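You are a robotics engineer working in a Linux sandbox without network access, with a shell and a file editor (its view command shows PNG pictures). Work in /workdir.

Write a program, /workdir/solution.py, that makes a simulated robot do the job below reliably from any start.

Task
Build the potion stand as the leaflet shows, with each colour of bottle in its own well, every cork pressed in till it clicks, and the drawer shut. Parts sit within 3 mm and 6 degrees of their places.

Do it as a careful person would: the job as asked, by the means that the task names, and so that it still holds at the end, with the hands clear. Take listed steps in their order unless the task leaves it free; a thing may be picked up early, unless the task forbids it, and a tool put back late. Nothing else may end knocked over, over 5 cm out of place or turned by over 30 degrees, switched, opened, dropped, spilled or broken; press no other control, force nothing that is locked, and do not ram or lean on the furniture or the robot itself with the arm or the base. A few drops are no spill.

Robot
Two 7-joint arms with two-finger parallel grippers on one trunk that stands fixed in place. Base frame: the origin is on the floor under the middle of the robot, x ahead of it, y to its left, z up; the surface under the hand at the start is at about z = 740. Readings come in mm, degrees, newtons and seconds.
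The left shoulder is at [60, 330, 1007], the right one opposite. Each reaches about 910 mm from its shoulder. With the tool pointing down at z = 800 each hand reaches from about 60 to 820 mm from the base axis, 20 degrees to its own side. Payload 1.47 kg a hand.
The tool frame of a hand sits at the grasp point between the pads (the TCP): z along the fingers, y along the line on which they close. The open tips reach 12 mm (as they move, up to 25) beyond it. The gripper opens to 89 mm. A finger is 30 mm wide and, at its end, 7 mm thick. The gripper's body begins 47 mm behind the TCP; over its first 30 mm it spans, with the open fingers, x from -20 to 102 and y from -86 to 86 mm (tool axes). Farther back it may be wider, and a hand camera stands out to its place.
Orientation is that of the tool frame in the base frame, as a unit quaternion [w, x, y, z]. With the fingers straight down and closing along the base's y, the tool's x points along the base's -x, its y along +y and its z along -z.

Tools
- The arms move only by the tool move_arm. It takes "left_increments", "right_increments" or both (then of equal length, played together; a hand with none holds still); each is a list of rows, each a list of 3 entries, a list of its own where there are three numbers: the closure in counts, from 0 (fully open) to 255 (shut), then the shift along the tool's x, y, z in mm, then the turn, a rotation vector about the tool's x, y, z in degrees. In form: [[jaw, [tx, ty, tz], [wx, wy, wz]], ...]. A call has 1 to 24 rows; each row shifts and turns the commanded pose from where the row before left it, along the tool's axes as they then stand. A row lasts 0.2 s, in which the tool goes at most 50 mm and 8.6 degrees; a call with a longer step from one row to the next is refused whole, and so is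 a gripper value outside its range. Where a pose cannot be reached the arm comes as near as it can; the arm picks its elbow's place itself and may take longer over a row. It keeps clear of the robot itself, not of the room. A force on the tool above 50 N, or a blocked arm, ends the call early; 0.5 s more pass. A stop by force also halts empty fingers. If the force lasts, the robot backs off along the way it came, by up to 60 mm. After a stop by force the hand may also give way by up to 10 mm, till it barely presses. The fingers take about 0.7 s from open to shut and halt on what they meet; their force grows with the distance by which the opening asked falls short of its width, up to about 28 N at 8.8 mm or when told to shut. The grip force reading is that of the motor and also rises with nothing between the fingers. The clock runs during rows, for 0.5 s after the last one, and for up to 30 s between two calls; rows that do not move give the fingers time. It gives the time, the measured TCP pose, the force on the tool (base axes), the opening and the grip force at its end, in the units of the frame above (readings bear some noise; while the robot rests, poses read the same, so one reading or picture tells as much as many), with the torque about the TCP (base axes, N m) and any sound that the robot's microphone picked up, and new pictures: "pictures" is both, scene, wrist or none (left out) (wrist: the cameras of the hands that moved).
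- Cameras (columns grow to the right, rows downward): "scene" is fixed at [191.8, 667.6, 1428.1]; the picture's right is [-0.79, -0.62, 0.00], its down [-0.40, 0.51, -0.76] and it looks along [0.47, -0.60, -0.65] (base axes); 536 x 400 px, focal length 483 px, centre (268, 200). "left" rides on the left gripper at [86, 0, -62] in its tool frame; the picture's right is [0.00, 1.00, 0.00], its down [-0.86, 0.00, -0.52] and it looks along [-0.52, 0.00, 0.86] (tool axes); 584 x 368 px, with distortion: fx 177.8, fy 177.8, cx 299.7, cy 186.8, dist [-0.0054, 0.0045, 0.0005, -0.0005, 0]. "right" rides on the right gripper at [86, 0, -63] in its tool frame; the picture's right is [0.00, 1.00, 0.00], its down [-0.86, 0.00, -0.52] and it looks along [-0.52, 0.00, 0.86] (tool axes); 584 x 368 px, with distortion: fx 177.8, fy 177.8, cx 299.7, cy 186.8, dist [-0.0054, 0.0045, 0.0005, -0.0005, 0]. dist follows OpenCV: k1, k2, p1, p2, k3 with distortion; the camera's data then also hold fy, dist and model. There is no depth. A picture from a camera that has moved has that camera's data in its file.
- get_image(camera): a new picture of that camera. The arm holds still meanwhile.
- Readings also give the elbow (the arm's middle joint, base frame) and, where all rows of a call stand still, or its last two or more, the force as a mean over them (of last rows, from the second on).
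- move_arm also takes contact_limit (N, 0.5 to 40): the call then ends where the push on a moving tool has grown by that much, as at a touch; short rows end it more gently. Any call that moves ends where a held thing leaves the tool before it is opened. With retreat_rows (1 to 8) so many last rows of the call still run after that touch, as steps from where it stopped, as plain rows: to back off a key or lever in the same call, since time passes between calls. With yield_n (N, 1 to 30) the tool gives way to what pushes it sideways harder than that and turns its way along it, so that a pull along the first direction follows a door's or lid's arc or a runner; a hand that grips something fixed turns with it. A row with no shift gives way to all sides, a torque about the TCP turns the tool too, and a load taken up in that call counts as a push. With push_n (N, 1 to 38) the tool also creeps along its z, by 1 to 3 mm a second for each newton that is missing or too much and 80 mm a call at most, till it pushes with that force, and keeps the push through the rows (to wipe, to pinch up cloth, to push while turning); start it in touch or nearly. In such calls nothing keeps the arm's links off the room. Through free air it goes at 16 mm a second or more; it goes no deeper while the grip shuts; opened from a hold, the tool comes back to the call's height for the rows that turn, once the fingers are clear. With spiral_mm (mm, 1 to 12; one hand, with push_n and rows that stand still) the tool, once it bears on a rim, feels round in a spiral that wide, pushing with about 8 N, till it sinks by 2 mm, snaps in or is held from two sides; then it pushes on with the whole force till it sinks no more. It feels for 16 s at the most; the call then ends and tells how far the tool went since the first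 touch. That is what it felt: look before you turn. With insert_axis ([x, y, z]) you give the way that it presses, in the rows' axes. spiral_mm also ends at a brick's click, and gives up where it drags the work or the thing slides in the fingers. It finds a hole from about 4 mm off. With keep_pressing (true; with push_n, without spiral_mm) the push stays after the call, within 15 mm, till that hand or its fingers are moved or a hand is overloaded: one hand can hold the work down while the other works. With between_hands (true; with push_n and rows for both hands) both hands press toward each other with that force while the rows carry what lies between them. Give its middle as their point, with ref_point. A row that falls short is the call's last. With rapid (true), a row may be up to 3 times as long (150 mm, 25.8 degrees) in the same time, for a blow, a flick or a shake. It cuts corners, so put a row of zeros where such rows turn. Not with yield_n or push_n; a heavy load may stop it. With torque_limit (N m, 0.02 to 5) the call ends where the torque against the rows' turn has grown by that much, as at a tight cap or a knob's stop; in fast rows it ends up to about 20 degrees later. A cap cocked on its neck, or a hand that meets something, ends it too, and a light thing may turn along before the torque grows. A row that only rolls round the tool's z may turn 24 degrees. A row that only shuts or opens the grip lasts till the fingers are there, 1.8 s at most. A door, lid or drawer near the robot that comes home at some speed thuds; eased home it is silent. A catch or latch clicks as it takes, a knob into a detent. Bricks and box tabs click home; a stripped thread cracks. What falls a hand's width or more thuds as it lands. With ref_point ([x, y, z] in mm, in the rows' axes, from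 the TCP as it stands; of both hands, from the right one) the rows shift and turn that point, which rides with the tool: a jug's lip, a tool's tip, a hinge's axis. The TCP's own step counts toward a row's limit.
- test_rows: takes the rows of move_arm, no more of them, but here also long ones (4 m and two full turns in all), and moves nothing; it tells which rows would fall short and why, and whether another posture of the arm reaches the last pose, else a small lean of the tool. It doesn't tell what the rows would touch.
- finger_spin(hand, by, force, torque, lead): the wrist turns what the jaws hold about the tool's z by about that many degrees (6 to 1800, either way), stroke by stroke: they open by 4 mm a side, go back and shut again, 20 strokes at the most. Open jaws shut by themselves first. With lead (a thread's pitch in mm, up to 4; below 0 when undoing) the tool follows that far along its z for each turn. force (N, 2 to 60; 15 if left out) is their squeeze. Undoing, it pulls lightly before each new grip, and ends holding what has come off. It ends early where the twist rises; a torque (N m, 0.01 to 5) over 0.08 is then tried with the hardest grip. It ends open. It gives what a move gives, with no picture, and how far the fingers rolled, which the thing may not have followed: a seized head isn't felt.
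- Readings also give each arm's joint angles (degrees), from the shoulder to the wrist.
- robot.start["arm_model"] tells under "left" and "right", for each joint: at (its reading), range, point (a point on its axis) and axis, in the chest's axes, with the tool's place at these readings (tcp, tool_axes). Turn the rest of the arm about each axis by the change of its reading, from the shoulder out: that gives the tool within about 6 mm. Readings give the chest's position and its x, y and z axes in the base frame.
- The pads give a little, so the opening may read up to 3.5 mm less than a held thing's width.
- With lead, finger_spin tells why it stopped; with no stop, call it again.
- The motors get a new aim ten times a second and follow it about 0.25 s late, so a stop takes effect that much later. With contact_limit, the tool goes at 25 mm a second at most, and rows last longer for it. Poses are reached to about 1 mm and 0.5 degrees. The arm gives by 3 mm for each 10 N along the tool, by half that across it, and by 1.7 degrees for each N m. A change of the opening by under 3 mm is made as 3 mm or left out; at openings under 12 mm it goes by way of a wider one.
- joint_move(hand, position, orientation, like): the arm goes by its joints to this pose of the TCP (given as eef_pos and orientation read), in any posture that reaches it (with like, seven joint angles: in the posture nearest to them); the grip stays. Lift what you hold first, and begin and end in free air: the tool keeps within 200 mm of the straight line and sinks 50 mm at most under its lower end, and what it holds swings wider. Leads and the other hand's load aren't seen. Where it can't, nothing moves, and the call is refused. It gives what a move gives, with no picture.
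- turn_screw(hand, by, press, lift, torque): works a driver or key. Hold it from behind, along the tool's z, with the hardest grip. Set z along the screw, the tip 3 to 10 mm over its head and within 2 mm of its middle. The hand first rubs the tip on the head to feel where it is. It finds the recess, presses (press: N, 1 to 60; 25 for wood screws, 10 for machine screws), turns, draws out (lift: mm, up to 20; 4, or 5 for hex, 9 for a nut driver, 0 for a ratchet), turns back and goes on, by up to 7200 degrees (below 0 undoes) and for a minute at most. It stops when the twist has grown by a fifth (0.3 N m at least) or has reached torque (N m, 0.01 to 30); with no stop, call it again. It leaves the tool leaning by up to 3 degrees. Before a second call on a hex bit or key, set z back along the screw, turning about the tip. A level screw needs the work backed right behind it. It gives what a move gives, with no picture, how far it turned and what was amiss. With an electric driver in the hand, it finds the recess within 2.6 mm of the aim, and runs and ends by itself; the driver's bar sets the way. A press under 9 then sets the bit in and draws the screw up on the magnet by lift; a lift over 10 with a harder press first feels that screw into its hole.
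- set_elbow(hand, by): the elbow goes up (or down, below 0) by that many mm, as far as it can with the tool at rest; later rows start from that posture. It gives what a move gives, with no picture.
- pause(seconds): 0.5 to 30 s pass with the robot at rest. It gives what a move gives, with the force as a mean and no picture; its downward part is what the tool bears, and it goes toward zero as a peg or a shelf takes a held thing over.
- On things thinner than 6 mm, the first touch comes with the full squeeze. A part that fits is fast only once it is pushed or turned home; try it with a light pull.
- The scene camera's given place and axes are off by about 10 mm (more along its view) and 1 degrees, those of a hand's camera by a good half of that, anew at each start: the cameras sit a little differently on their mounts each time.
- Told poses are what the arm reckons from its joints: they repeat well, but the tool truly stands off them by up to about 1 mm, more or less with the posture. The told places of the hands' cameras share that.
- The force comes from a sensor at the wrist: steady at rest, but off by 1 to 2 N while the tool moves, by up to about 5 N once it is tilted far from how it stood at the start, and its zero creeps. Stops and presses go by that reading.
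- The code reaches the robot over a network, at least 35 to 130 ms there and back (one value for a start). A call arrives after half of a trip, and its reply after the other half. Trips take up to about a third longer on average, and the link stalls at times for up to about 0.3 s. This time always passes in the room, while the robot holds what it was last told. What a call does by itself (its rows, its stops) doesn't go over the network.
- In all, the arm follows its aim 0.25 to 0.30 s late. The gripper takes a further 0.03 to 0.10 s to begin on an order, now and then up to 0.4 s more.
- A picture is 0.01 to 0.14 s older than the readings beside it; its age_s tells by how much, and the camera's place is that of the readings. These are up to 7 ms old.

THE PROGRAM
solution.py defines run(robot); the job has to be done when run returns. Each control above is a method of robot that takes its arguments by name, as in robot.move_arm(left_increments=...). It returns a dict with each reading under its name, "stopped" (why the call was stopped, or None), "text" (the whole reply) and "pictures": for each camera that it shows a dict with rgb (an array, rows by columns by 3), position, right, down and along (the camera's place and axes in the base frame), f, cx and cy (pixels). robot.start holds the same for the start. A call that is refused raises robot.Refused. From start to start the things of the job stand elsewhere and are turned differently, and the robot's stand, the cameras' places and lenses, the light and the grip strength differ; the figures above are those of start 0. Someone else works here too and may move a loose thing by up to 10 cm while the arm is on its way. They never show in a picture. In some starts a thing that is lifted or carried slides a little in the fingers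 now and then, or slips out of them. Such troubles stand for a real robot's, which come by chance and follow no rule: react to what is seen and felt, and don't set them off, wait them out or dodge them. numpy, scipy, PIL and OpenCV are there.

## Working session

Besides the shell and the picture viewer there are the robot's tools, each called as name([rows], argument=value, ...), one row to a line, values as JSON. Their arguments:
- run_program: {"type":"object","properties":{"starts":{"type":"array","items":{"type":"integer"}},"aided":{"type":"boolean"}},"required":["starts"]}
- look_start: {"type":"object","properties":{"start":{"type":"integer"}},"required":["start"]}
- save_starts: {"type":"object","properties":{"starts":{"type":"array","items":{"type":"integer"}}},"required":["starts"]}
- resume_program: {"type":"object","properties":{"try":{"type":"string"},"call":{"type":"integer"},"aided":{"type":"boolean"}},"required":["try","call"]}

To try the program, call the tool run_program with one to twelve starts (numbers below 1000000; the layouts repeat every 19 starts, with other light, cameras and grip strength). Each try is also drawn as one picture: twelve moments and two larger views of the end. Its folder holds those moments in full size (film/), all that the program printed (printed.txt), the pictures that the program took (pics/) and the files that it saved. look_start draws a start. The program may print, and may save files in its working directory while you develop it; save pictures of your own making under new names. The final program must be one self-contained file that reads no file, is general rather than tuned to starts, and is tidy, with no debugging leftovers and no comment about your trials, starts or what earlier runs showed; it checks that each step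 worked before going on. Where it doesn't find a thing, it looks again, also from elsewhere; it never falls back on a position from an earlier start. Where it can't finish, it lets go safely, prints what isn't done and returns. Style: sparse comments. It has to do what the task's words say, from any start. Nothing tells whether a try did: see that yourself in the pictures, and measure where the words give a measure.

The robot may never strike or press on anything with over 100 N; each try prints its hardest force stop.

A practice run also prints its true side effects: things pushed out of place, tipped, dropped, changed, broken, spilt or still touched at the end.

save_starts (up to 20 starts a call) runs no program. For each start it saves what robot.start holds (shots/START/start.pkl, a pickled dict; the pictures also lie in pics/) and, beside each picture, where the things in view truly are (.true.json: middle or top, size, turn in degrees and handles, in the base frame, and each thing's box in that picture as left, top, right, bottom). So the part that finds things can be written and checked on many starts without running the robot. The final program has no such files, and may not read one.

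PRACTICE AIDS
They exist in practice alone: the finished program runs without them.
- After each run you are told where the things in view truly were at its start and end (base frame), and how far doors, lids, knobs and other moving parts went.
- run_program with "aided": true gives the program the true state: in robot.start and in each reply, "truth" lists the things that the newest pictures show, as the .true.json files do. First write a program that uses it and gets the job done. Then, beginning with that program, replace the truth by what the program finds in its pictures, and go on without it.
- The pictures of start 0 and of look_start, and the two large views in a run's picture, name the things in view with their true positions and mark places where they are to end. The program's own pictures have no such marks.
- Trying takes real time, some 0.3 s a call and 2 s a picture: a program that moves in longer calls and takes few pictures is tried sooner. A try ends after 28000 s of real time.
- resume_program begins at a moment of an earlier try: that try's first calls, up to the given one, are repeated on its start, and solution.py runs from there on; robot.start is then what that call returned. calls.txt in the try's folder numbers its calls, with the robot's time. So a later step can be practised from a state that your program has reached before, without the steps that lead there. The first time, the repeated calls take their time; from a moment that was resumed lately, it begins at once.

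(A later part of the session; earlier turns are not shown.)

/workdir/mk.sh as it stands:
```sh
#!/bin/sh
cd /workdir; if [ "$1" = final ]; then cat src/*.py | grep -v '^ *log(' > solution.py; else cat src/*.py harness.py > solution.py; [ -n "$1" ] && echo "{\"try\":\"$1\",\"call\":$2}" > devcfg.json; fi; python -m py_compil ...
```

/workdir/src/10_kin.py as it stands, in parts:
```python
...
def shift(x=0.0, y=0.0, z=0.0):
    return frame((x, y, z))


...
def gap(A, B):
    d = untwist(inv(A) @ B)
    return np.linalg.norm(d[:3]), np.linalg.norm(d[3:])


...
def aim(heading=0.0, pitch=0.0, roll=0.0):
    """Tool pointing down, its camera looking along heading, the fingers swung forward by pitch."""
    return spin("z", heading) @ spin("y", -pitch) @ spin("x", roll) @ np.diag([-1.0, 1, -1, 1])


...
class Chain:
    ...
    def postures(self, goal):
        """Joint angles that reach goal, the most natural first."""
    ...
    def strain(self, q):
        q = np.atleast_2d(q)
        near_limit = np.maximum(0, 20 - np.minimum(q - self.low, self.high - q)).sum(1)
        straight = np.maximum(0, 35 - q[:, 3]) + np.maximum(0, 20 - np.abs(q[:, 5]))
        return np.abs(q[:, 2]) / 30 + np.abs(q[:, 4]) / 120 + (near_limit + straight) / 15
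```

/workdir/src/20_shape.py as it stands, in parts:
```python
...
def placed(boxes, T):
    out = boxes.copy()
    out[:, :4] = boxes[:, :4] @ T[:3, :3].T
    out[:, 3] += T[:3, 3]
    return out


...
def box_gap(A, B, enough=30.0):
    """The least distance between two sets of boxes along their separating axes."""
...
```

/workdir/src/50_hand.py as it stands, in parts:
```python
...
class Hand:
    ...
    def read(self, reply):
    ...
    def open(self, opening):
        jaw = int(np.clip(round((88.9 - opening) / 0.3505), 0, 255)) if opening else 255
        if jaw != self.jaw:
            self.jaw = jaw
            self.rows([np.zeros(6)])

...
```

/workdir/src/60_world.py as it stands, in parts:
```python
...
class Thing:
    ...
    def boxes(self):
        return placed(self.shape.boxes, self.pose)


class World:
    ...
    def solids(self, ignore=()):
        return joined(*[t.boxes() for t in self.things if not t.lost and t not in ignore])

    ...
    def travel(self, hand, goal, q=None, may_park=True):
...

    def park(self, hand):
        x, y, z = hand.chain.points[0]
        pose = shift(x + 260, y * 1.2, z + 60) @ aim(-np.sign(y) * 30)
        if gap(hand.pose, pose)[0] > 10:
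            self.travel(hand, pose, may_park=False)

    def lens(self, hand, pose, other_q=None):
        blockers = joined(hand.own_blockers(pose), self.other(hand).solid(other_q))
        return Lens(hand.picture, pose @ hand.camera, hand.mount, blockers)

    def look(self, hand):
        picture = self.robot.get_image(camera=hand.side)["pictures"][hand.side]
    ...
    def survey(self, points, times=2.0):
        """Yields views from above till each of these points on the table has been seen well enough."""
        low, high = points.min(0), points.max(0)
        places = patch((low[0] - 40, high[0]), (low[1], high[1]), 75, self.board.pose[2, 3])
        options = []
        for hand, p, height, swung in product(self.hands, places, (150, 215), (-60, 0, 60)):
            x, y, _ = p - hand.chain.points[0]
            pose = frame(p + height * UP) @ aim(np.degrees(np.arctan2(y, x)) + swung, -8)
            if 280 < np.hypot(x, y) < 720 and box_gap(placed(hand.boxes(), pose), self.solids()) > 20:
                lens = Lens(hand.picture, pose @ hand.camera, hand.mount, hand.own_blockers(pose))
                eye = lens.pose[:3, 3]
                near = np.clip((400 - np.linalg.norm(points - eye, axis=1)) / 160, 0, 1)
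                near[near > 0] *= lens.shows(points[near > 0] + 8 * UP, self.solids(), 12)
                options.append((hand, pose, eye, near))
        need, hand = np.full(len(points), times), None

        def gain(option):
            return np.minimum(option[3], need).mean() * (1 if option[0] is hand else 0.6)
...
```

```bash
cd /workdir && cat src/10_kin.py src/20_shape.py src/30_view.py
```

```text
from contextlib import suppress
from functools import cache, cached_property
from itertools import islice, product

import cv2
import numpy as np
from scipy.spatial.transform import Rotation


# ---------------------------------------------------------------- frames

def turn(axis, degrees):
    v = np.eye(3)["xyz".index(axis)] if isinstance(axis, str) else np.asarray(axis, float)
    return Rotation.from_rotvec(v * np.radians(degrees)).as_matrix()


def frame(p=(0, 0, 0), R=None):
    T = np.eye(4)
    T[:3, 3] = p
    if R is not None:
        T[:3, :3] = R
    return T


def shift(x=0.0, y=0.0, z=0.0):
    return frame((x, y, z))


def spin(axis, degrees):
    return frame(R=turn(axis, degrees))


def inv(T):
    return frame(-T[:3, :3].T @ T[:3, 3], T[:3, :3].T)


def carry(T, P):
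    return np.asarray(P, float) @ T[:3, :3].T + T[:3, 3]


def twist(x):
    return frame(x[:3], Rotation.from_rotvec(np.radians(x[3:6])).as_matrix())


def untwist(T):
    return np.r_[T[:3, 3], np.degrees(Rotation.from_matrix(T[:3, :3]).as_rotvec())]


def gap(A, B):
    d = untwist(inv(A) @ B)
    return np.linalg.norm(d[:3]), np.linalg.norm(d[3:])


def blend(A, B, t):
    return A @ twist(untwist(inv(A) @ B) * t)


def unit(v):
    v = np.asarray(v, float)
    return v / np.maximum(np.linalg.norm(v, axis=-1, keepdims=True), 1e-9)


def yaw_of(T):
    return np.degrees(np.arctan2(T[1, 0], T[0, 0]))


def aim(heading=0.0, pitch=0.0, roll=0.0):
    """Tool pointing down, its camera looking along heading, the fingers swung forward by pitch."""
    return spin("z", heading) @ spin("y", -pitch) @ spin("x", roll) @ np.diag([-1.0, 1, -1, 1])


# ---------------------------------------------------------------- arm kinematics

class Chain:
    def __init__(self, start, side):
        m = start["arm_model"][side]
        chest = frame(start["chest position"], np.array(start["chest axes"]).T)
        self.zero = np.array(m["at"])
        self.low, self.high = np.array(m["range"]).T
        self.points = carry(chest, m["point"])
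        self.axes = unit(np.array(m["axis"]) @ chest[:3, :3].T)
        self.tool = chest @ frame(m["tcp"], Rotation.from_matrix(np.array(m["tool_axes"]).T).as_matrix())
        self.cross = [np.cross(np.eye(3), a) for a in self.axes]

    def forward(self, q):
        """Tool poses, joint points and joint axes for rows of joint angles."""
        angle = np.radians(np.atleast_2d(q) - self.zero)[..., None, None]
        R, p = np.eye(3)[None], np.zeros((len(angle), 3))
        points, axes = np.empty((2, len(angle), 7, 3))
        for j, K in enumerate(self.cross):
            points[:, j], axes[:, j] = R @ self.points[j] + p, R @ self.axes[j]
            R = R @ (np.eye(3) + np.sin(angle[:, j]) * K + (1 - np.cos(angle[:, j])) * (K @ K))
            p = points[:, j] - R @ self.points[j]
        T = np.tile(np.eye(4), (len(angle), 1, 1))
        T[:, :3, :3], T[:, :3, 3] = R @ self.tool[:3, :3], R @ self.tool[:3, 3] + p
        return T, points, axes

    def solve(self, goal, q, rounds=40, upright=0.0, margin=6.0):
        """Damped least squares from the seeds q; upright draws the elbow to the top."""
        q = np.array(np.atleast_2d(q), float)
        goal = np.broadcast_to(goal, (len(q), 4, 4))
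        low, high = self.low + margin, self.high - margin
        for k in range(rounds + 1):
            T, points, axes = self.forward(q)
            spun = Rotation.from_matrix(goal[:, :3, :3] @ T[:, :3, :3].transpose(0, 2, 1)).as_rotvec()
            e = np.c_[(goal[:, :3, 3] - T[:, :3, 3]) / 300, spun]
            miss = np.linalg.norm(e, axis=1)
            if k == rounds or (not upright and miss.max() < 1e-3):
                return q, miss < 4e-3
            J = np.concatenate([np.cross(axes, T[:, None, :3, 3] - points) / 300, axes], 2)
            e *= np.minimum(1, 0.5 / np.maximum(miss, 1e-9))[:, None]
            want = np.zeros_like(q)
            if k < rounds - 6:
                want[:, 2] = -upright * np.radians(q[:, 2])
            for _ in range(2):
                rest = e - np.einsum("nji,nj->ni", J, want)
                normal = J.transpose(0, 2, 1) @ J + (1e-4 + 0.02 * np.minimum(miss, 0.5))[:, None, None] * np.eye(6)
                step = want + (J @ np.linalg.solve(normal, rest[..., None]))[..., 0]
                stuck = ((q <= low) & (step < 0)) | ((q >= high) & (step > 0))
                if not stuck.any():
                    break
                J, want = J * ~stuck[..., None], want * ~stuck
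            q = np.clip(q + np.degrees(step), low, high)

    def postures(self, goal):
        """Joint angles that reach goal, the most natural first."""
        d = goal[:3, 3] - 200 * goal[:3, 2] - self.points[0]
        bearing = np.degrees(np.arctan2(d[1], d[0])) * self.axes[0, 2]
        seeds = [[bearing, 5, 0, 100, j5, j6, j7] for j7 in (-150, -50, 50, 150)
                 for j5, j6 in ((0, 80), (70, 70), (-70, 70), (0, -40))]
        q, ok = self.solve(goal, seeds, upright=0.5)
        q = q[ok]
        q = q[np.argsort(self.strain(q))]
        keep = [i for i in range(len(q)) if i == 0 or np.abs(q[:i] - q[i]).max(1).min() > 15]
        return q[keep]

    def strain(self, q):
        q = np.atleast_2d(q)
        near_limit = np.maximum(0, 20 - np.minimum(q - self.low, self.high - q)).sum(1)
        straight = np.maximum(0, 35 - q[:, 3]) + np.maximum(0, 20 - np.abs(q[:, 5]))
        return np.abs(q[:, 2]) / 30 + np.abs(q[:, 4]) / 120 + (near_limit + straight) / 15


# ---------------------------------------------------------------- solids

def box(x, y, z, T=np.eye(4)):
    """One oriented box as rows: three axes, the centre, the half sizes."""
    low, high = np.sort([x, y, z], axis=1).T
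    return placed(np.vstack([np.eye(3), (low + high) / 2, (high - low) / 2])[None], T)


def placed(boxes, T):
    out = boxes.copy()
    out[:, :4] = boxes[:, :4] @ T[:3, :3].T
    out[:, 3] += T[:3, 3]
    return out


def grown(boxes, by):
    out = boxes.copy()
    out[:, 4] = np.maximum(out[:, 4] + by, 0.05)
    return out


def joined(*boxes):
    return np.concatenate([np.zeros((0, 5, 3)), *boxes])


def drum(r, z, T=np.eye(4)):
    return joined(*[box((-r, r), (-0.41 * r, 0.41 * r), z, T @ spin("z", a)) for a in (0, 45, 90, 135)])


def corners(boxes):
    signs = np.array(list(product((-1, 1), repeat=3)))
    return (boxes[:, None, 3] + (signs * boxes[:, None, 4]) @ boxes[:, :3]).reshape(-1, 3)


def first_hit(origin, rays, boxes):
    """How far along each ray, in ray lengths, it enters the nearest box."""
    if not len(boxes):
        return np.full(len(rays), np.inf)
    o = np.einsum("mij,mj->im", boxes[:, :3], origin - boxes[:, 3])
    near, far = 0.0, np.inf
    for k in range(3):
        d = 1 / (rays @ boxes[:, k].T + 1e-12)
        middle, half = -o[k] * d, boxes[:, 4, k] * np.abs(d)
        near, far = np.maximum(near, middle - half), np.minimum(far, middle + half)
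    return np.where(near < far, near, np.inf).min(1)


def point_gaps(P, boxes):
    d = np.abs(np.einsum("mij,nmj->nmi", boxes[:, :3], P[:, None] - boxes[:, 3])) - boxes[:, 4]
    return np.linalg.norm(np.maximum(d, 0), axis=2) + np.minimum(d.max(2), 0)


def box_gap(A, B, enough=30.0):
    """The least distance between two sets of boxes along their separating axes."""
    if not len(A) or not len(B):
        return enough
    apart = np.linalg.norm(A[:, None, 3] - B[:, 3], axis=2)
    i, j = np.nonzero(apart - np.linalg.norm(A[:, 4], axis=1)[:, None] - np.linalg.norm(B[:, 4], axis=1) < enough)
    if not len(i):
        return enough
    a, b = A[i], B[j]
    skew = unit(np.cross(a[:, :3, None], b[:, None, :3]).reshape(-1, 9, 3))
    axes = np.concatenate([a[:, :3], b[:, :3], skew], 1)
    reach = sum((np.abs(axes @ s[:, :3].transpose(0, 2, 1)) * s[:, None, 4]).sum(2) for s in (a, b))
    gaps = np.abs(np.einsum("nki,ni->nk", axes, a[:, 3] - b[:, 3])) - reach
    return min(enough, np.where(np.linalg.norm(axes, axis=2) > 0.5, gaps, -1e9).max(1).min())


def rectangle(x, y):
    return [(x[0], y[0]), (x[1], y[0]), (x[1], y[1]), (x[0], y[1])]


def circle(x, y, r, n=24):
    return [(x + r * np.cos(a), y + r * np.sin(a)) for a in np.arange(n) * 2 * np.pi / n]


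class Shape:
    """Edge samples for the cameras, and boxes for occlusion and clearance.

    A sample holds a point, its step along the edge and the normals of the two faces that meet there.
    Its style: drawn as an outline only; brighter than what lies behind; first face brighter than the second.
    """

    def __init__(self, *boxes):
        self.samples, self.styles, self.boxes = np.zeros((0, 4, 3)), np.zeros((0, 3)), joined(*boxes)

    def edge(self, a, b, n1, n2, style=(0, 0, 0), T=np.eye(4), pitch=3.0):
        a, b = np.asarray(a, float), np.asarray(b, float)
        n = max(1, int(np.linalg.norm(b - a) / pitch + 0.3))
        rows = np.array([[a + (b - a) * (i + 0.5) / n, (b - a) / n, n1, n2] for i in range(n)]) @ T[:3, :3].T
        rows[:, 0] += T[:3, 3]
        self.samples = np.concatenate([self.samples, rows])
        self.styles = np.concatenate([self.styles, np.tile(style, (n, 1))])

    def rim(self, outline, z, up=1, style=(0, 0, 0), T=np.eye(4)):
        """A loop of edges round a face; anticlockwise for a solid, clockwise for a hole. With no up it is painted."""
        for a, b in zip(outline, outline[1:] + outline[:1]):
            wall = unit((b[1] - a[1], a[0] - b[0], 0))
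            self.edge((*a, z), (*b, z), (0, 0, up) if up else wall, wall, style, T)

    def prism(self, outline, z, style=(0, 0, 0), T=np.eye(4)):
        self.rim(outline, z[0], -1, style, T)
        self.rim(outline, z[1], 1, style, T)
        for a, b, c in zip(outline[-1:] + outline[:-1], outline, outline[1:] + outline[:1]):
            n1, n2 = unit((b[1] - a[1], a[0] - b[0], 0)), unit((c[1] - b[1], b[0] - c[0], 0))
            if np.cross(n1, n2)[2] > 0.5:
                self.edge((*b, z[0]), (*b, z[1]), n1, n2, (0, style[1], 0), T)

    def lathe(self, profile, marks=(), T=np.eye(4), n=24):
        """A solid of revolution from (radius, height) pairs; marks are painted rings."""
        profile = np.array(profile, float)
        slope = np.diff(profile, axis=0)
        normals = unit(np.c_[slope[:, 1], -slope[:, 0]])
        half = np.pi / n

        def at(rz, a):
            return rz[0] * np.cos(a), rz[0] * np.sin(a), rz[1]

        for a in np.arange(n) * 2 * half:
            for p, q, m in zip(profile, profile[1:], normals):
                if abs(m[0]) > 0.3:
                    self.edge(at(p, a), at(q, a), at(m, a - half), at(m, a + half), (1, 0, 0), T)
            rings = list(zip(profile[1:], normals, normals[1:])) + [(p, (1, 0), (1, 0)) for p in marks]
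            for p, m1, m2 in rings:
                smooth = 0.7 < np.dot(m1, m2) < 1
                chord = (p[0] / np.cos(half), p[1])
                self.edge(at(chord, a - half), at(chord, a + half), at(m1, a), at(m2, a), (smooth, 0, 0), T)


def compound(parts):
    """One rigid shape out of (shape, pose) pairs."""
    s = Shape(*[placed(shape.boxes, T) for shape, T in parts])
    s.samples = np.concatenate([shape.samples @ T[:3, :3].T + np.outer((1, 0, 0, 0), T[:3, 3]) for shape, T in parts])
    s.styles = np.concatenate([shape.styles for shape, _ in parts])
    return s


# ---------------------------------------------------------------- pictures

class Unknown:
    """A small rigid motion to be estimated, with the spread expected of it."""

    def __init__(self, spread):
        self.x, self.spread = np.zeros(6), np.array(spread, float)


class Lens:
    """A camera at a place: what it would show, without a picture."""

    def __init__(self, picture, told, mount, blockers, wobble=(0.6, 0.12)):
        self.told, self.mount, self.blockers = told, mount, blockers
        self.wobble = Unknown(np.repeat(wobble, 3))
        self.focal = np.array([picture["f"], picture.get("fy", picture["f"])])
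        self.centre = np.array([picture["cx"], picture["cy"]])
        self.dist = np.array(picture.get("dist", np.zeros(5)), float)
        self.size = np.array(picture["rgb"].shape[1::-1])

    @property
    def pose(self):
        return self.told @ twist(self.mount.x) @ twist(self.wobble.x)

    def pixels(self, C):
        """Pixels of points given in the camera's frame."""
        z = np.maximum(C[..., 2], 1.0)
        x, y = np.clip(C[..., 0] / z, -2.5, 2.5), np.clip(C[..., 1] / z, -2.5, 2.5)
        k1, k2, p1, p2, k3 = self.dist
        r = x * x + y * y
        g = 1 + r * (k1 + r * (k2 + r * k3))
        bent = [x * g + 2 * p1 * x * y + p2 * (r + 2 * x * x), y * g + p1 * (r + 2 * y * y) + 2 * p2 * x * y]
        return np.stack(bent, -1) * self.focal + self.centre

    def project(self, P):
        return self.pixels(carry(inv(self.pose), P))

    def rays(self, uv):
        """Rays of unit depth through pixels, in the base frame."""
        K = np.array([[self.focal[0], 0, self.centre[0]], [0, self.focal[1], self.centre[1]], [0, 0, 1]])
        xy = cv2.undistortPoints(np.float64(uv).reshape(-1, 1, 2), K, self.dist)[:, 0]
        return np.c_[xy, np.ones(len(xy))] @ self.pose[:3, :3].T

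    def shows(self, P, boxes=joined(), border=3):
        T = self.pose
        C = carry(inv(T), P)
        uv = self.pixels(C)
        ok = (C[:, 2] > 20) & (uv > border).all(1) & (uv < self.size - 1 - border).all(1)
        ok[ok] = first_hit(T[:3, 3], P[ok] - T[:3, 3], joined(self.blockers, boxes)) > 1
        return ok

    def outline(self, shape, T, others=joined(), most=None):
        """The edges of a shape that this view shows: points, pixels, normals, brighter side, lengths.

        A normal is one pixel long, or 0.6 mm where that is more: the shapes are no truer than that."""
        eye = self.pose[:3, 3]
        sight = unit(carry(inv(T), eye) - shape.samples[:, 0])
        first, second = np.einsum("nki,ni->kn", shape.samples[:, 2:], sight) > 0
        pick = np.nonzero((first ^ second) | (first & (shape.styles[:, 0] == 0)))[0]
        if most and len(pick) > most:
            pick = pick[np.linspace(0, len(pick) - 1, most).astype(int)]
        boxes = joined(placed(grown(shape.boxes, -0.5), T), others)
        pick = pick[self.shows(carry(T, shape.samples[pick, 0]), boxes)]
        P, step, n1, n2 = (shape.samples[pick] @ T[:3, :3].T).transpose(1, 0, 2)
        P = P + T[:3, 3]
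        across = unit(np.cross(step, P - eye))
        uv, along, aside = self.project(np.array([P, P + step * 0.1, P + across * 0.1]))
        along = (along - uv) * 10
        normal = unit(along[:, ::-1] * (1, -1))
        scale = 10 * ((aside - uv) * normal).sum(1, keepdims=True)
        across, normal = across * np.sign(scale), normal * np.clip(0.6 * np.abs(scale), 1, 4)
        brighter = np.where((first ^ second)[pick], -shape.styles[pick, 1] * np.sign((across * (n1 + n2)).sum(1)),
                            shape.styles[pick, 2] * np.sign((across * (n1 - n2)).sum(1)))
        return P, uv, normal, brighter, np.minimum(np.linalg.norm(along, axis=1) / 3, 1)


def camera_pose(picture):
    axes = np.array([picture[k] for k in ("right", "down", "along")]).T
    return frame(picture["position"], Rotation.from_matrix(axes).as_matrix())


class View(Lens):
    def __init__(self, picture, mount, blockers, wobble=(0.6, 0.12)):
        super().__init__(picture, camera_pose(picture), mount, blockers, wobble)
        rgb = np.float32(picture["rgb"])
        self.image = cv2.GaussianBlur(rgb, (0, 0), 0.6)
        grain = np.median(np.abs(self.image - cv2.GaussianBlur(rgb, (0, 0), 1.5)))
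        self.faint = 1.0 + 2.5 * grain

    def edges(self, uv, normal, brighter, reach):
        """Offsets along the normals to the nearest clear edges, and their strengths from 0 to 1."""
        s = np.arange(-np.ceil(reach) - 1, np.ceil(reach) + 1.1, 0.5)
        line = uv[:, None] + normal[:, None] * s[:, None]
        along = (normal[:, ::-1] * (1, -1))[:, None]
        profile = sum(cv2.remap(self.image, np.float32(line + k * along), None, cv2.INTER_CUBIC,
                                borderMode=cv2.BORDER_REPLICATE) for k in (-0.8, 0, 0.8)) / 3
        slope = profile[:, 2:] - profile[:, :-2]
        g = np.linalg.norm(slope, axis=2) * (slope.sum(2) * brighter[:, None] >= 0)
        left, middle, right, s = g[:, :-2], g[:, 1:-1], g[:, 2:], s[2:-2]
        peak = (middle >= left) & (middle > right)
        merit = peak * np.sqrt(np.maximum(middle - self.faint, 0)) * np.exp(-(s / reach) ** 2)
        best = np.arange(len(uv)), merit.argmax(1)
        a, b, c = left[best], middle[best], right[best]
        offset = s[best[1]] + np.clip(0.25 * (a - c) / np.minimum(a - 2 * b + c, -1e-6), -0.3, 0.3)
        return offset, (merit[best] > 0) * np.clip((b / self.faint - 1) / 2, 0, 1)

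    @cached_property
    def nearness(self):
        """For eight directions, how near each pixel is to an edge of that direction."""
        image = cv2.GaussianBlur(self.image, (0, 0), 0.6)
        gx, gy = (cv2.Sobel(image, cv2.CV_32F, *d, scale=1 / 8) for d in ((1, 0), (0, 1)))
        xx, yy, xy = (gx * gx).sum(2), (gy * gy).sum(2), (gx * gy).sum(2)
        g, angle = np.sqrt(np.hypot(xx - yy, 2 * xy)), np.arctan2(2 * xy, xx - yy) / 2
        v, u = np.float32(np.indices(g.shape))
        ridge = np.all([g >= cv2.remap(g, u + k * np.cos(angle), v + k * np.sin(angle), cv2.INTER_LINEAR)
                        for k in (-1, 1)], 0)
        g = ridge * np.maximum(g - 0.7 * self.faint, 0)
        g = g / (g + 0.5 * self.faint + 0.02 * image.mean(2))
        maps = np.float32([g * np.clip((np.abs(np.cos(angle - a)) - 0.85) / 0.11, 0, 1)
                           for a in np.arange(8) * np.pi / 8])
        for k in range(4):
            kernel = cv2.getStructuringElement(cv2.MORPH_RECT if k % 2 else cv2.MORPH_CROSS, (3, 3))
            maps = np.maximum(maps, [cv2.dilate(m, kernel) * (4 - k) / (5 - k) for m in maps])
        return cv2.GaussianBlur(np.vstack(maps - 0.4 * maps.mean(0)), (0, 0), 0.6).reshape(maps.shape)

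    def match(self, P, normal, weight):
        """Edge scores of many placings P[k] of the same outline."""
        u, v = np.clip(np.rint(self.project(P)), 0, self.size - 1).astype(int).transpose(2, 0, 1)
        direction = np.rint(np.arctan2(normal[:, 1], normal[:, 0]) * 8 / np.pi).astype(int) % 8
        return self.nearness[direction, v, u] @ weight


# ---------------------------------------------------------------- fitting shapes to pictures

class Fit(Unknown):
    """A shape near a pose; spread holds in the anchor's frame. Only the listed views count, if any."""

    def __init__(self, shape, pose, spread, anchor=None, views=None):
        super().__init__(spread)
        self.shape, self.guess, self.views = shape, pose, views
        self.anchor = frame(pose[:3, 3]) if anchor is None else anchor
        self.support = self.seen = 0.0

    @property
    def pose(self):
        return self.anchor @ twist(self.x) @ inv(self.anchor) @ self.guess

    def boxes(self):
        return placed(grown(self.shape.boxes, 0.6), self.pose)

    def scatter(self, views, others=joined(), rounds=5, count=300):
        """Random search for the start of the fit."""
        rng = np.random.default_rng(0)
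        width = self.spread.copy()
        for _ in range(rounds):
            X = self.x + rng.normal(size=(count, 6)) * width * (np.arange(count) > 0)[:, None]
            R = self.anchor[:3, :3] @ Rotation.from_rotvec(np.radians(X[:, 3:])).as_matrix()
            score, total = -0.004 * ((X / self.spread) ** 2).sum(1), 1e-9
            matches = np.zeros(count)
            for view in self.views or views:
                P, _, normal, _, weight = view.outline(self.shape, self.pose, others, 250)
                P = carry(inv(self.anchor @ twist(self.x)), P)
                matches += view.match(P @ R.transpose(0, 2, 1) + carry(self.anchor, X[:, None, :3]), normal, weight)
                total += weight.sum()
            elite = X[np.argsort(-score - matches / total)[:count // 15]]
            self.x, width = elite[0], 0.75 * elite.std(0) + 0.2 * width


class Problem:
    """Fits seen in views. Unknown are the fits, the wobble of views that aren't steady and, if asked, the mounts."""

    def __init__(self, views, fits, others=joined(), mounts=False, steady=False):
        self.views, self.fits, self.others = views, fits, others
        cameras = [v.wobble for v in views if not steady] + [v.mount for v in views if mounts]
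        self.unknowns = list(dict.fromkeys(fits + cameras))
        self.columns = {u: slice(6 * i, 6 * i + 6) for i, u in enumerate(self.unknowns)}
        self.prior = np.concatenate([u.spread for u in self.unknowns]) ** -2.0

    def equations(self):
        for view, (i, fit) in product(self.views, enumerate(self.fits)):
            if fit.views and view not in fit.views:
                continue
            around = joined(self.others, *[f.boxes() for f in self.fits if f is not fit])
            P, uv, normal, brighter, length = view.outline(fit.shape, fit.pose, around)
            if not len(P):
                continue
            pull = (((view.project(P + 0.1 * np.eye(3)[:, None]) - uv) * normal).sum(2) / (normal ** 2).sum(1)).T * 10
            J = np.zeros((len(P), len(self.prior)))
            for unknown, T, sign in ((fit, fit.anchor @ twist(fit.x), 1), (view.wobble, view.pose, -1),
                                     (view.mount, view.pose, -1)):
                if unknown in self.columns:
                    lever = np.radians(np.cross(P - T[:3, 3], pull))
                    J[:, self.columns[unknown]] = sign * np.c_[pull @ T[:3, :3], lever @ T[:3, :3]]
            yield view, (uv, normal, brighter), J, length, np.full(len(P), i)

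    def solve(self, reaches=(3, 2, 1.5, 1.2)):
        """Robust least squares on the edges. Each fit learns how much of it was seen, and how well it agrees."""
        for reach in reaches:
            rows = [(*view.edges(*marks, reach), *rest) for view, marks, *rest in self.equations()]
            if not rows:
                return
            offset, strength, J, length, owner = map(np.concatenate, zip(*rows))
            x = np.concatenate([u.x for u in self.unknowns])
            step = np.zeros(len(x))
            for scale in (1.0, 0.6, 0.4, 0.35):
                weight = 4 * strength * length / (1 + ((offset - J @ step) / (scale * reach)) ** 2) ** 2
                normal = J.T @ (J * weight[:, None]) + np.diag(self.prior)
                step = np.linalg.solve(normal, J.T @ (weight * offset) - self.prior * x)
            for u in self.unknowns:
                u.x = u.x + step[self.columns[u]]
        agree = np.minimum(2 * strength, 1) * np.exp(-((offset - J @ step) / 0.8) ** 2)
        for i, fit in enumerate(self.fits):
            fit.seen = length[owner == i].sum()
            fit.support = (agree * length)[owner == i].sum() / (fit.seen + 2)

    def doubt(self, joints, weights):
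        """How uncertain the views leave the first fit's place, at the worst of these (point, other fit) pairs."""
        normal = np.diag(self.prior) + sum(J.T @ (J * length[:, None]) for _, _, J, length, _ in self.equations())
        covariance, worst = np.linalg.inv(normal), 0.0
        for p, other in joints:
            A = np.zeros((3, len(normal)))
            for fit, sign in (self.fits[0], 1), (other, -1):
                R, lever = fit.anchor[:3, :3], p - fit.anchor[:3, 3]
                A[:, self.columns[fit]] = sign * np.c_[R, np.radians(np.cross(R.T, lever)).T]
            worst = max(worst, np.diag(A @ covariance @ A.T) @ weights)
        return np.sqrt(worst)
```

```bash
cd /workdir && cat harness.py d.py tr.sh; cat dev.py | head -80
```

```text
# ================= development harness (not part of the final program)
import pickle as _pk, json as _js, os as _os, time as _tm, copy as _cp, traceback as _tb
np.set_printoptions(precision=2, suppress=True, linewidth=170, legacy="1.25")
def _pack(r):
    if not isinstance(r, dict) or not r.get('pictures'): return r
    return dict(r, pictures={k: dict(p, rgb=cv2.imencode('.png', p['rgb'])[1]) for k, p in r['pictures'].items()})
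def _unpack(r):
    if not isinstance(r, dict) or not r.get('pictures'): return r
    return dict(r, pictures={k: dict(p, rgb=cv2.imdecode(p['rgb'], 1)) for k, p in r['pictures'].items()})
def _load(path):
    out = []
    with open(path + '/log.pkl', 'rb') as f:
        while True:
            try: out.append(_pk.load(f))
            except Exception: return out
class EndOfLog(BaseException): pass
class _Refused(Exception): pass
class Tape:
    """Replays a log up to a call, then goes on with the live robot, recording."""
    def __init__(s, robot=None, path=None, upto=None):
        s.robot, s.n, s.clock = robot, 0, 0
        s.Refused = robot.Refused if robot else _Refused
        s.old = _load(path) if path else []
        if upto is not None: s.old = s.old[:upto + 1]
        s.start = _unpack(s.old[0]) if s.old else robot.start
        s.f = open('log.pkl', 'wb') if robot else None
        s.put(_pack(s.start))
    def put(s, x):
        if s.f: _pk.dump(x, s.f); s.f.flush()
    def __getattr__(s, name):
        def call(**kw):
            s.n += 1
            if s.n < len(s.old):
                nm, k0, r = s.old[s.n]
                if nm != name or k0.get('hand', k0.get('camera')) != kw.get('hand', kw.get('camera')): raise EndOfLog(f'call {s.n}: log has {nm}, program wants {name}')
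                s.put((nm, k0, r)); r = _unpack(r)
            elif s.robot is None: raise EndOfLog(f'end of log at {s.n}')
            else:
                try: r = getattr(s.robot, name)(**kw)
                except s.Refused as e: r = str(e)
                s.put((name, kw, _pack(r)))
            if isinstance(r, str): raise s.Refused(r)
            s.clock = r.get('clock', s.clock)
            return r
        return call
import builtins as _bi
TAPE = None
def print(*a, **k):
    _bi.print(f'[{TAPE.n} {TAPE.clock:.0f}s]' if TAPE else '', *[round(float(x), 2) if isinstance(x, (float, np.floating)) else x for x in a], flush=True, **k)
_LOG = None
def log(*a):
    global _LOG
    f = lambda x: round(float(x), 2) if isinstance(x, (float, np.floating)) else x.round(1) if isinstance(x, np.ndarray) else x
    if TAPE and TAPE.robot:
        _LOG = _LOG or open('trace.txt', 'w')
        _bi.print(f'[{TAPE.n} {TAPE.clock:.0f}s]', *map(f, a), file=_LOG, flush=True)
    else: _bi.print(*map(f, a))
def sound(hand):
    return [l for l in hand.text.splitlines() if not l.startswith(("left", "right", "chest", "clock", "stopped in row"))]
def tell(s):
    z = s.pose[:3, 2]
    return f"{s.hand.side[0]} tilt{np.degrees(np.arccos(min(1, -z[2]))):.0f} az{np.degrees(np.arctan2(z[1], z[0])):.0f} cam{s.pose[2, 0]:.1f} room{s.room:.1f} +{s.opening - s.grip.width:.0f}"
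_run = run
def run(robot):
    global TAPE
    cfg = _js.load(open('/workdir/devcfg.json'))
    resumed = robot.start.get('clock', 0) > 0
    TAPE = Tape(robot, '/workdir/runs/' + cfg['try'] if resumed else None, cfg['call'] if resumed else None)
    if _os.path.exists('/workdir/hook.py'): exec(open('/workdir/hook.py').read(), globals())
    t = _tm.time()
    try: _run(TAPE)
    except BaseException: _bi.print(_tb.format_exc())
    print('real time', _tm.time() - t, 'cpu', _tm.process_time())
_views = []
_om, _ol = Builder.measure, World.look
def _look(s, h):
    v = _ol(s, h); _views.append(v); del _views[:-2]
    _snap(s, 'look', h.side, _state(s), [])
    return v
def _state(s): return [(t.name, None if t.pose is None else t.pose.copy(), t.lost, t.placed) for t in s.things]
def _snap(s, kind, name, pre, wob):
    if TAPE and TAPE.robot:
        with open('states.pkl', 'ab') as f:
            _pk.dump(dict(kind=kind, n=TAPE.n, thing=name, pre=pre, post=_state(s), wob=wob, white=[h.white for h in s.hands],
                          hands=[(h.pose, h.q, h.opening, h.mount.x, h.load and h.load.name, h.width) for h in s.hands]), f)
def _measure(s, thing, *a, **k):
    pre = _state(s)
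    try: return _om(s, thing, *a, **k)
    finally: _snap(s, 'measure', thing and thing.name, pre, [v.wobble.x for v in _views])
World.look, Builder.measure = _look, _measure
"""All dev helpers in one namespace: exec(open('d.py').read())"""
exec(open('/workdir/dev.py').read())
exec(compile(open('/workdir/harness.py').read(),'harness.py','exec'))
import io,contextlib,os
def stock(path,fresh=False):
    path='/workdir/runs/'+path; c=path+'/stock.pkl'; b=Builder(Tape(None,path))
    if fresh or not os.path.exists(c):
        b.calibrate(); V=b.take_stock()
        pickle.dump(([(t.pose,t.lost) for t in b.things],[(h.mount.x,h.white) for h in b.hands]),open(c,'wb'))
    P,H=pickle.load(open(c,'rb'))[-2:]
    for t,p in zip(b.things,P): t.pose,t.lost=p
    for h,p in zip(b.hands,H): h.mount.x,h.white=getattr(p[0],'x',p[0]),p[1]
    return b
def replay(path,upto=None,quiet=True):
    """Replays a run up to a call; returns the Builder and the views taken."""
    seen=[]; keep=[]
    o1,o2=World.look,Builder.__init__
    def look(s,h): v=o1(s,h); seen.append(v); v.n=s.robot.n; return v
    def init(s,r): keep.append(s); o2(s,r)
    World.look,Builder.__init__=look,init
    try:
        with contextlib.redirect_stdout(io.StringIO() if quiet else sys.stdout): _run(Tape(None,'/workdir/runs/'+path,upto))
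    except (EndOfLog,Trouble) as e: print(e)
    World.look,Builder.__init__=o1,o2
    return keep[0],seen
_logs={}
def getlog(path):
    if path not in _logs: _logs[path]=_load('/workdir/runs/'+path)
    return _logs[path]
def states(path):
    out=[]
    with open(f'/workdir/runs/{path}/states.pkl','rb') as f:
        while True:
            try: out.append(pickle.load(f))
            except Exception: return out
def at(path,n,when='post',kind=None):
    """Builder, thing and views at the last measure/look up to call n."""
    S=[s for s in states(path) if s['n']<=n and kind in (None,s['kind'])][-1]; L=getlog(path); n=S['n']
    class R: start=_unpack(L[0]); Refused=_Refused
    b=Builder(R); by={t.name:t for t in b.things}
    for t,(nm,p,l,pl) in zip(b.things,S[when]): t.pose,t.lost,t.placed,t.done=p,l,pl,pl
    for h,(p,q,o,m,ld,w),wh in zip(b.hands,S['hands'],S['white']):
        h.pose,h.aimed,h.q,h.opening,h.mount.x,h.width,h.white=p,p,q,o,m,w,wh
        if ld: h.load,h.grip=by[ld],inv(p)@by[ld].pose
    V=[]
    for k,w in zip((n-1,n),S['wob']) if S['kind']=='measure' else [(n,np.zeros(6))]:
        h=getattr(b,L[k][1]['camera'])
        v=View(_unpack(L[k][2])['pictures'][h.side],h.mount,joined(h.own_blockers(h.pose),grown(b.other(h).solid(),1))); v.white=h.white
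        if when=='post': v.wobble.x=w
        V.append(v)
    return b,by.get(S['thing']),V
#!/bin/sh
# tr.sh RUN [from-call] [to-call] : compact trace
awk -v a=${2:-0} -v b=${3:-99999} '{n=substr($1,2)+0} n>=a && n<=b' /workdir/runs/$1/trace.txt | sed -E 's/ +/ /g; s/\[ /[/g; s/ \]/]/g; s/-0\. /0 /g; s/-0\.\]/0]/g; s/([0-9])\. /\1 /g; s/([0-9])\.\]/\1]/g' | cut -c1-170
import glob,pickle,json,time,sys
for _f in sorted(glob.glob('/workdir/src/*.py')): exec(compile(open(_f).read(),_f,'exec'))
np.set_printoptions(precision=2,suppress=True,linewidth=170)
def draw(view,items,scale=3,crop=True,gamma=0.7,others=None,reach=1.5,pad=25,flip=True):
    im=(255*(np.clip(view.image,0,255)/255)**gamma).astype(np.uint8)[:,:,::-1]
    im=cv2.resize(im,None,fx=scale,fy=scale,interpolation=cv2.INTER_CUBIC); U=[]
    for k,(sh,T) in enumerate(items):
        o=joined(*[placed(grown(s.boxes,.6),t) for j,(s,t) in enumerate(items) if j!=k],*([] if others is None else [others]))
        P,uv,n,b,l=view.outline(sh,T,o)
        if not len(P): continue
        off,st=view.edges(uv,n,b,reach); U.append(uv)
        for p,a,s in zip(uv,off,st):
            cv2.circle(im,tuple(np.rint(((p+.5)*scale-.5)*16).astype(int)),16 if scale>2 else 10,(0,255,0) if s>.2 and abs(a)<.5 else (0,255,255) if s>.2 else (0,0,255),-1,cv2.LINE_AA,4)
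    if crop and U:
        U=np.concatenate(U); a=(np.maximum(U.min(0)-pad,0)*scale).astype(int); b=((U.max(0)+pad)*scale).astype(int); im=im[a[1]:b[1],a[0]:b[0]]
    return np.ascontiguousarray(im[::-1,::-1] if flip and view.size[0]==584 else im)
def pack(ims,W=1900,name='/workdir/v/a.png'):
    out=np.zeros((9000,W,3),np.uint8); x=y=h=0
    for im in ims:
        im=im[:,:W]
        if x+im.shape[1]>W: x=0;y+=h+4;h=0
        out[y:y+im.shape[0],x:x+im.shape[1]]=im; x+=im.shape[1]+4; h=max(h,im.shape[0])
    cv2.imwrite(name,out[:y+h])
def label(im,t): cv2.putText(im,str(t),(3,14),0,0.5,(0,0,255),1); return im
```

```bash
cd /workdir && python - <<'E'
import re
p='src/60_world.py'; s=open(p).read()
old=s[s.index("    def park(self, hand):"):s.index("    def lens(self")]
new='''    def park(self, hand):
        """Takes a hand to its own side, out of the other's way, if there is a way."""
        x, y, z = hand.chain.points[0]
        place = shift(x + 260, y * 1.2, z + 60)
        if gap(hand.pose, place)[0] > 10:
            options = [(place @ aim(a), q) for a in range(0, 360, 45) for q in hand.chain.postures(place @ aim(a))[:1]]
            for pose, q in sorted(options, key=lambda o: hand.chain.strain(o[1]) + np.abs(o[1] - hand.q).max() / 200)[:5]:
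                with suppress(Trouble):
                    return self.travel(hand, pose, q, may_park=False)

'''
s=s.replace(old,new)
s=s.replace("""            if 280 < np.hypot(x, y) < 720 and box_gap(placed(hand.boxes(), pose), self.solids()) > 20:
""","""            across = -p[1] * np.sign(hand.chain.points[0, 1])
            if 280 < np.hypot(x, y) < 720 and across < 110 and box_gap(placed(hand.boxes(), pose), self.solids()) > 20:
""")
open(p,'w').write(s)
E
./mk.sh; ls hook.py
```

```text
ls: cannot access 'hook.py': No such file or directory
```

run_program(starts=[4,2])

```text
start 4: the program ran to its end; ended at 1213 s after 780 calls; force stops 0; side effects: none; picture: runs/018_start4/film.png
truly, at the start (base frame, mm): potion stand base middle [632.0, 23.0, 757.0], turned -90.0 degrees; stepped side middle [662.0, 158.0, 830.0], turned 0.0 degrees; stepped side middle [663.0, -112.0, 830.0], turned 0.0 degrees; three-well shelf middle [488.0, -237.0, 760.0], turned -90.0 degrees; two-well shelf middle [563.0, -237.0, 760.0], turned -90.0 degrees; potions sign middle [713.0, -232.0, 766.0], turned -90.0 degrees; herb drawer middle [638.0, -232.0, 762.0], turned -90.0 degrees; potion bottle middle [438.0, 343.0, 769.0], turned -179.0 degrees; potion bottle middle [720.0, 216.0, 769.0], turned -12.0 degrees; potion bottle middle [570.0, 416.0, 751.0], turned 176.0 degrees; potion bottle middle [449.0, 185.0, 769.0], turned -175.0 degrees; potion bottle middle [557.0, 145.0, 769.0], turned 36.0 degrees; cork middle [505.0, 357.0, 753.0], turned -61.0 degrees; cork middle [438.0, 147.0, 753.0], turned -66.0 degrees; cork middle [700.0, 404.0, 747.0], turned 59.0 degrees; cork middle [492.0, 236.0, 753.0], turned -17.0 degrees
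truly, at the end (base frame, mm): potion stand base middle [632.0, 23.0, 757.0], turned -90.0 degrees; stepped side middle [632.0, 85.0, 836.0], turned 0.0 degrees; stepped side middle [633.0, -39.0, 836.0], turned 0.0 degrees; three-well shelf middle [604.0, 23.0, 799.0], turned 90.0 degrees; two-well shelf middle [646.0, 23.0, 839.0], turned -90.0 degrees; potions sign middle [675.0, 23.0, 917.0], turned -90.0 degrees; herb drawer middle [598.0, 23.0, 776.0], turned -90.0 degrees; potion bottle middle [605.0, -13.0, 821.0], turned 111.0 degrees; folded orange t-shirt middle [595.0, -572.0, 771.0], turned -89.0 degrees
[249 398s] the drawer isn't where it was
[780 1213s] not done: []
[780 1213s] real time 1359.77 cpu 215.02

start 2: the program ran to its end; ended at 676 s after 423 calls; force stops 0; side effects: shelf kit bottle2 is still touched; picture: runs/018_start2/film.png
truly, at the start (base frame, mm): potion stand base middle [480.0, -121.0, 757.0], turned -89.0 degrees; stepped side middle [506.0, 15.0, 830.0], turned 1.0 degrees; stepped side middle [513.0, -255.0, 830.0], turned 1.0 degrees; three-well shelf middle [341.0, -384.0, 760.0], turned -89.0 degrees; two-well shelf middle [416.0, -382.0, 760.0], turned -89.0 degrees; potions sign middle [566.0, -374.0, 766.0], turned -89.0 degrees; herb drawer middle [491.0, -375.0, 762.0], turned -89.0 degrees; potion bottle middle [397.0, 12.0, 769.0], turned 151.0 degrees; potion bottle middle [283.0, 161.0, 769.0], turned -64.0 degrees; potion bottle middle [247.0, 22.0, 751.0], turned -91.0 degrees; potion bottle middle [312.0, 267.0, 763.0], turned 169.0 degrees; potion bottle middle [284.0, 220.0, 769.0], turned -146.0 degrees; cork middle [413.0, 223.0, 753.0], turned -11.0 degrees; cork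 middle [501.0, 169.0, 753.0], turned 61.0 degrees; cork middle [366.0, 117.0, 753.0], turned -151.0 degrees; cork middle [589.0, 141.0, 753.0], turned 46.0 degrees
truly, at the end (base frame, mm): potion stand base middle [482.0, -121.0, 757.0], turned -89.0 degrees; stepped side middle [482.0, -58.0, 836.0], turned 1.0 degrees; stepped side middle [484.0, -183.0, 836.0], turned 1.0 degrees; three-well shelf middle [455.0, -121.0, 799.0], turned 91.0 degrees; two-well shelf middle [497.0, -120.0, 839.0], turned 91.0 degrees; potions sign middle [525.0, -120.0, 917.0], turned -89.0 degrees; herb drawer middle [448.0, -121.0, 776.0], turned -89.0 degrees; potion bottle middle [455.0, -84.0, 821.0], turned 147.0 degrees; potion bottle middle [455.0, -121.0, 821.0], turned 167.0 degrees; potion bottle middle [321.0, 395.0, 1044.0], turned 28.0 degrees; potion bottle middle [497.0, -100.0, 861.0], turned 112.0 degrees; potion bottle middle [497.0, -140.0, 861.0], turned 134.0 degrees; cork middle [413.0, 225.0, 753.0], turned 79.0 degrees; cork middle [500.0, 169.0, 754.0], turned 151.0 degrees; cork middle [366.0, 118.0, 754.0], turned 119.0 degrees; cork middle [588.0, 142.0, 754.0], turned 136.0 degrees
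[419 645s] no clear way for the left hand
[419 645s] no clear way for the left hand
[419 645s] no clear way for the left hand
[419 645s] no clear way for the left hand
[419 645s] no clear way for the left hand
[419 645s] no clear way for the left hand
[419 645s] no clear way for the left hand
[419 645s] no clear way for the left hand
[423 676s] not done: ['blue bottle', 'cork of the yellow bottle', 'cork of the pink bottle', 'cork of the green bottle', 'cork of the red bottle', 'cork of the blue bottle']
[423 676s] real time 795.79 cpu 145.77
```

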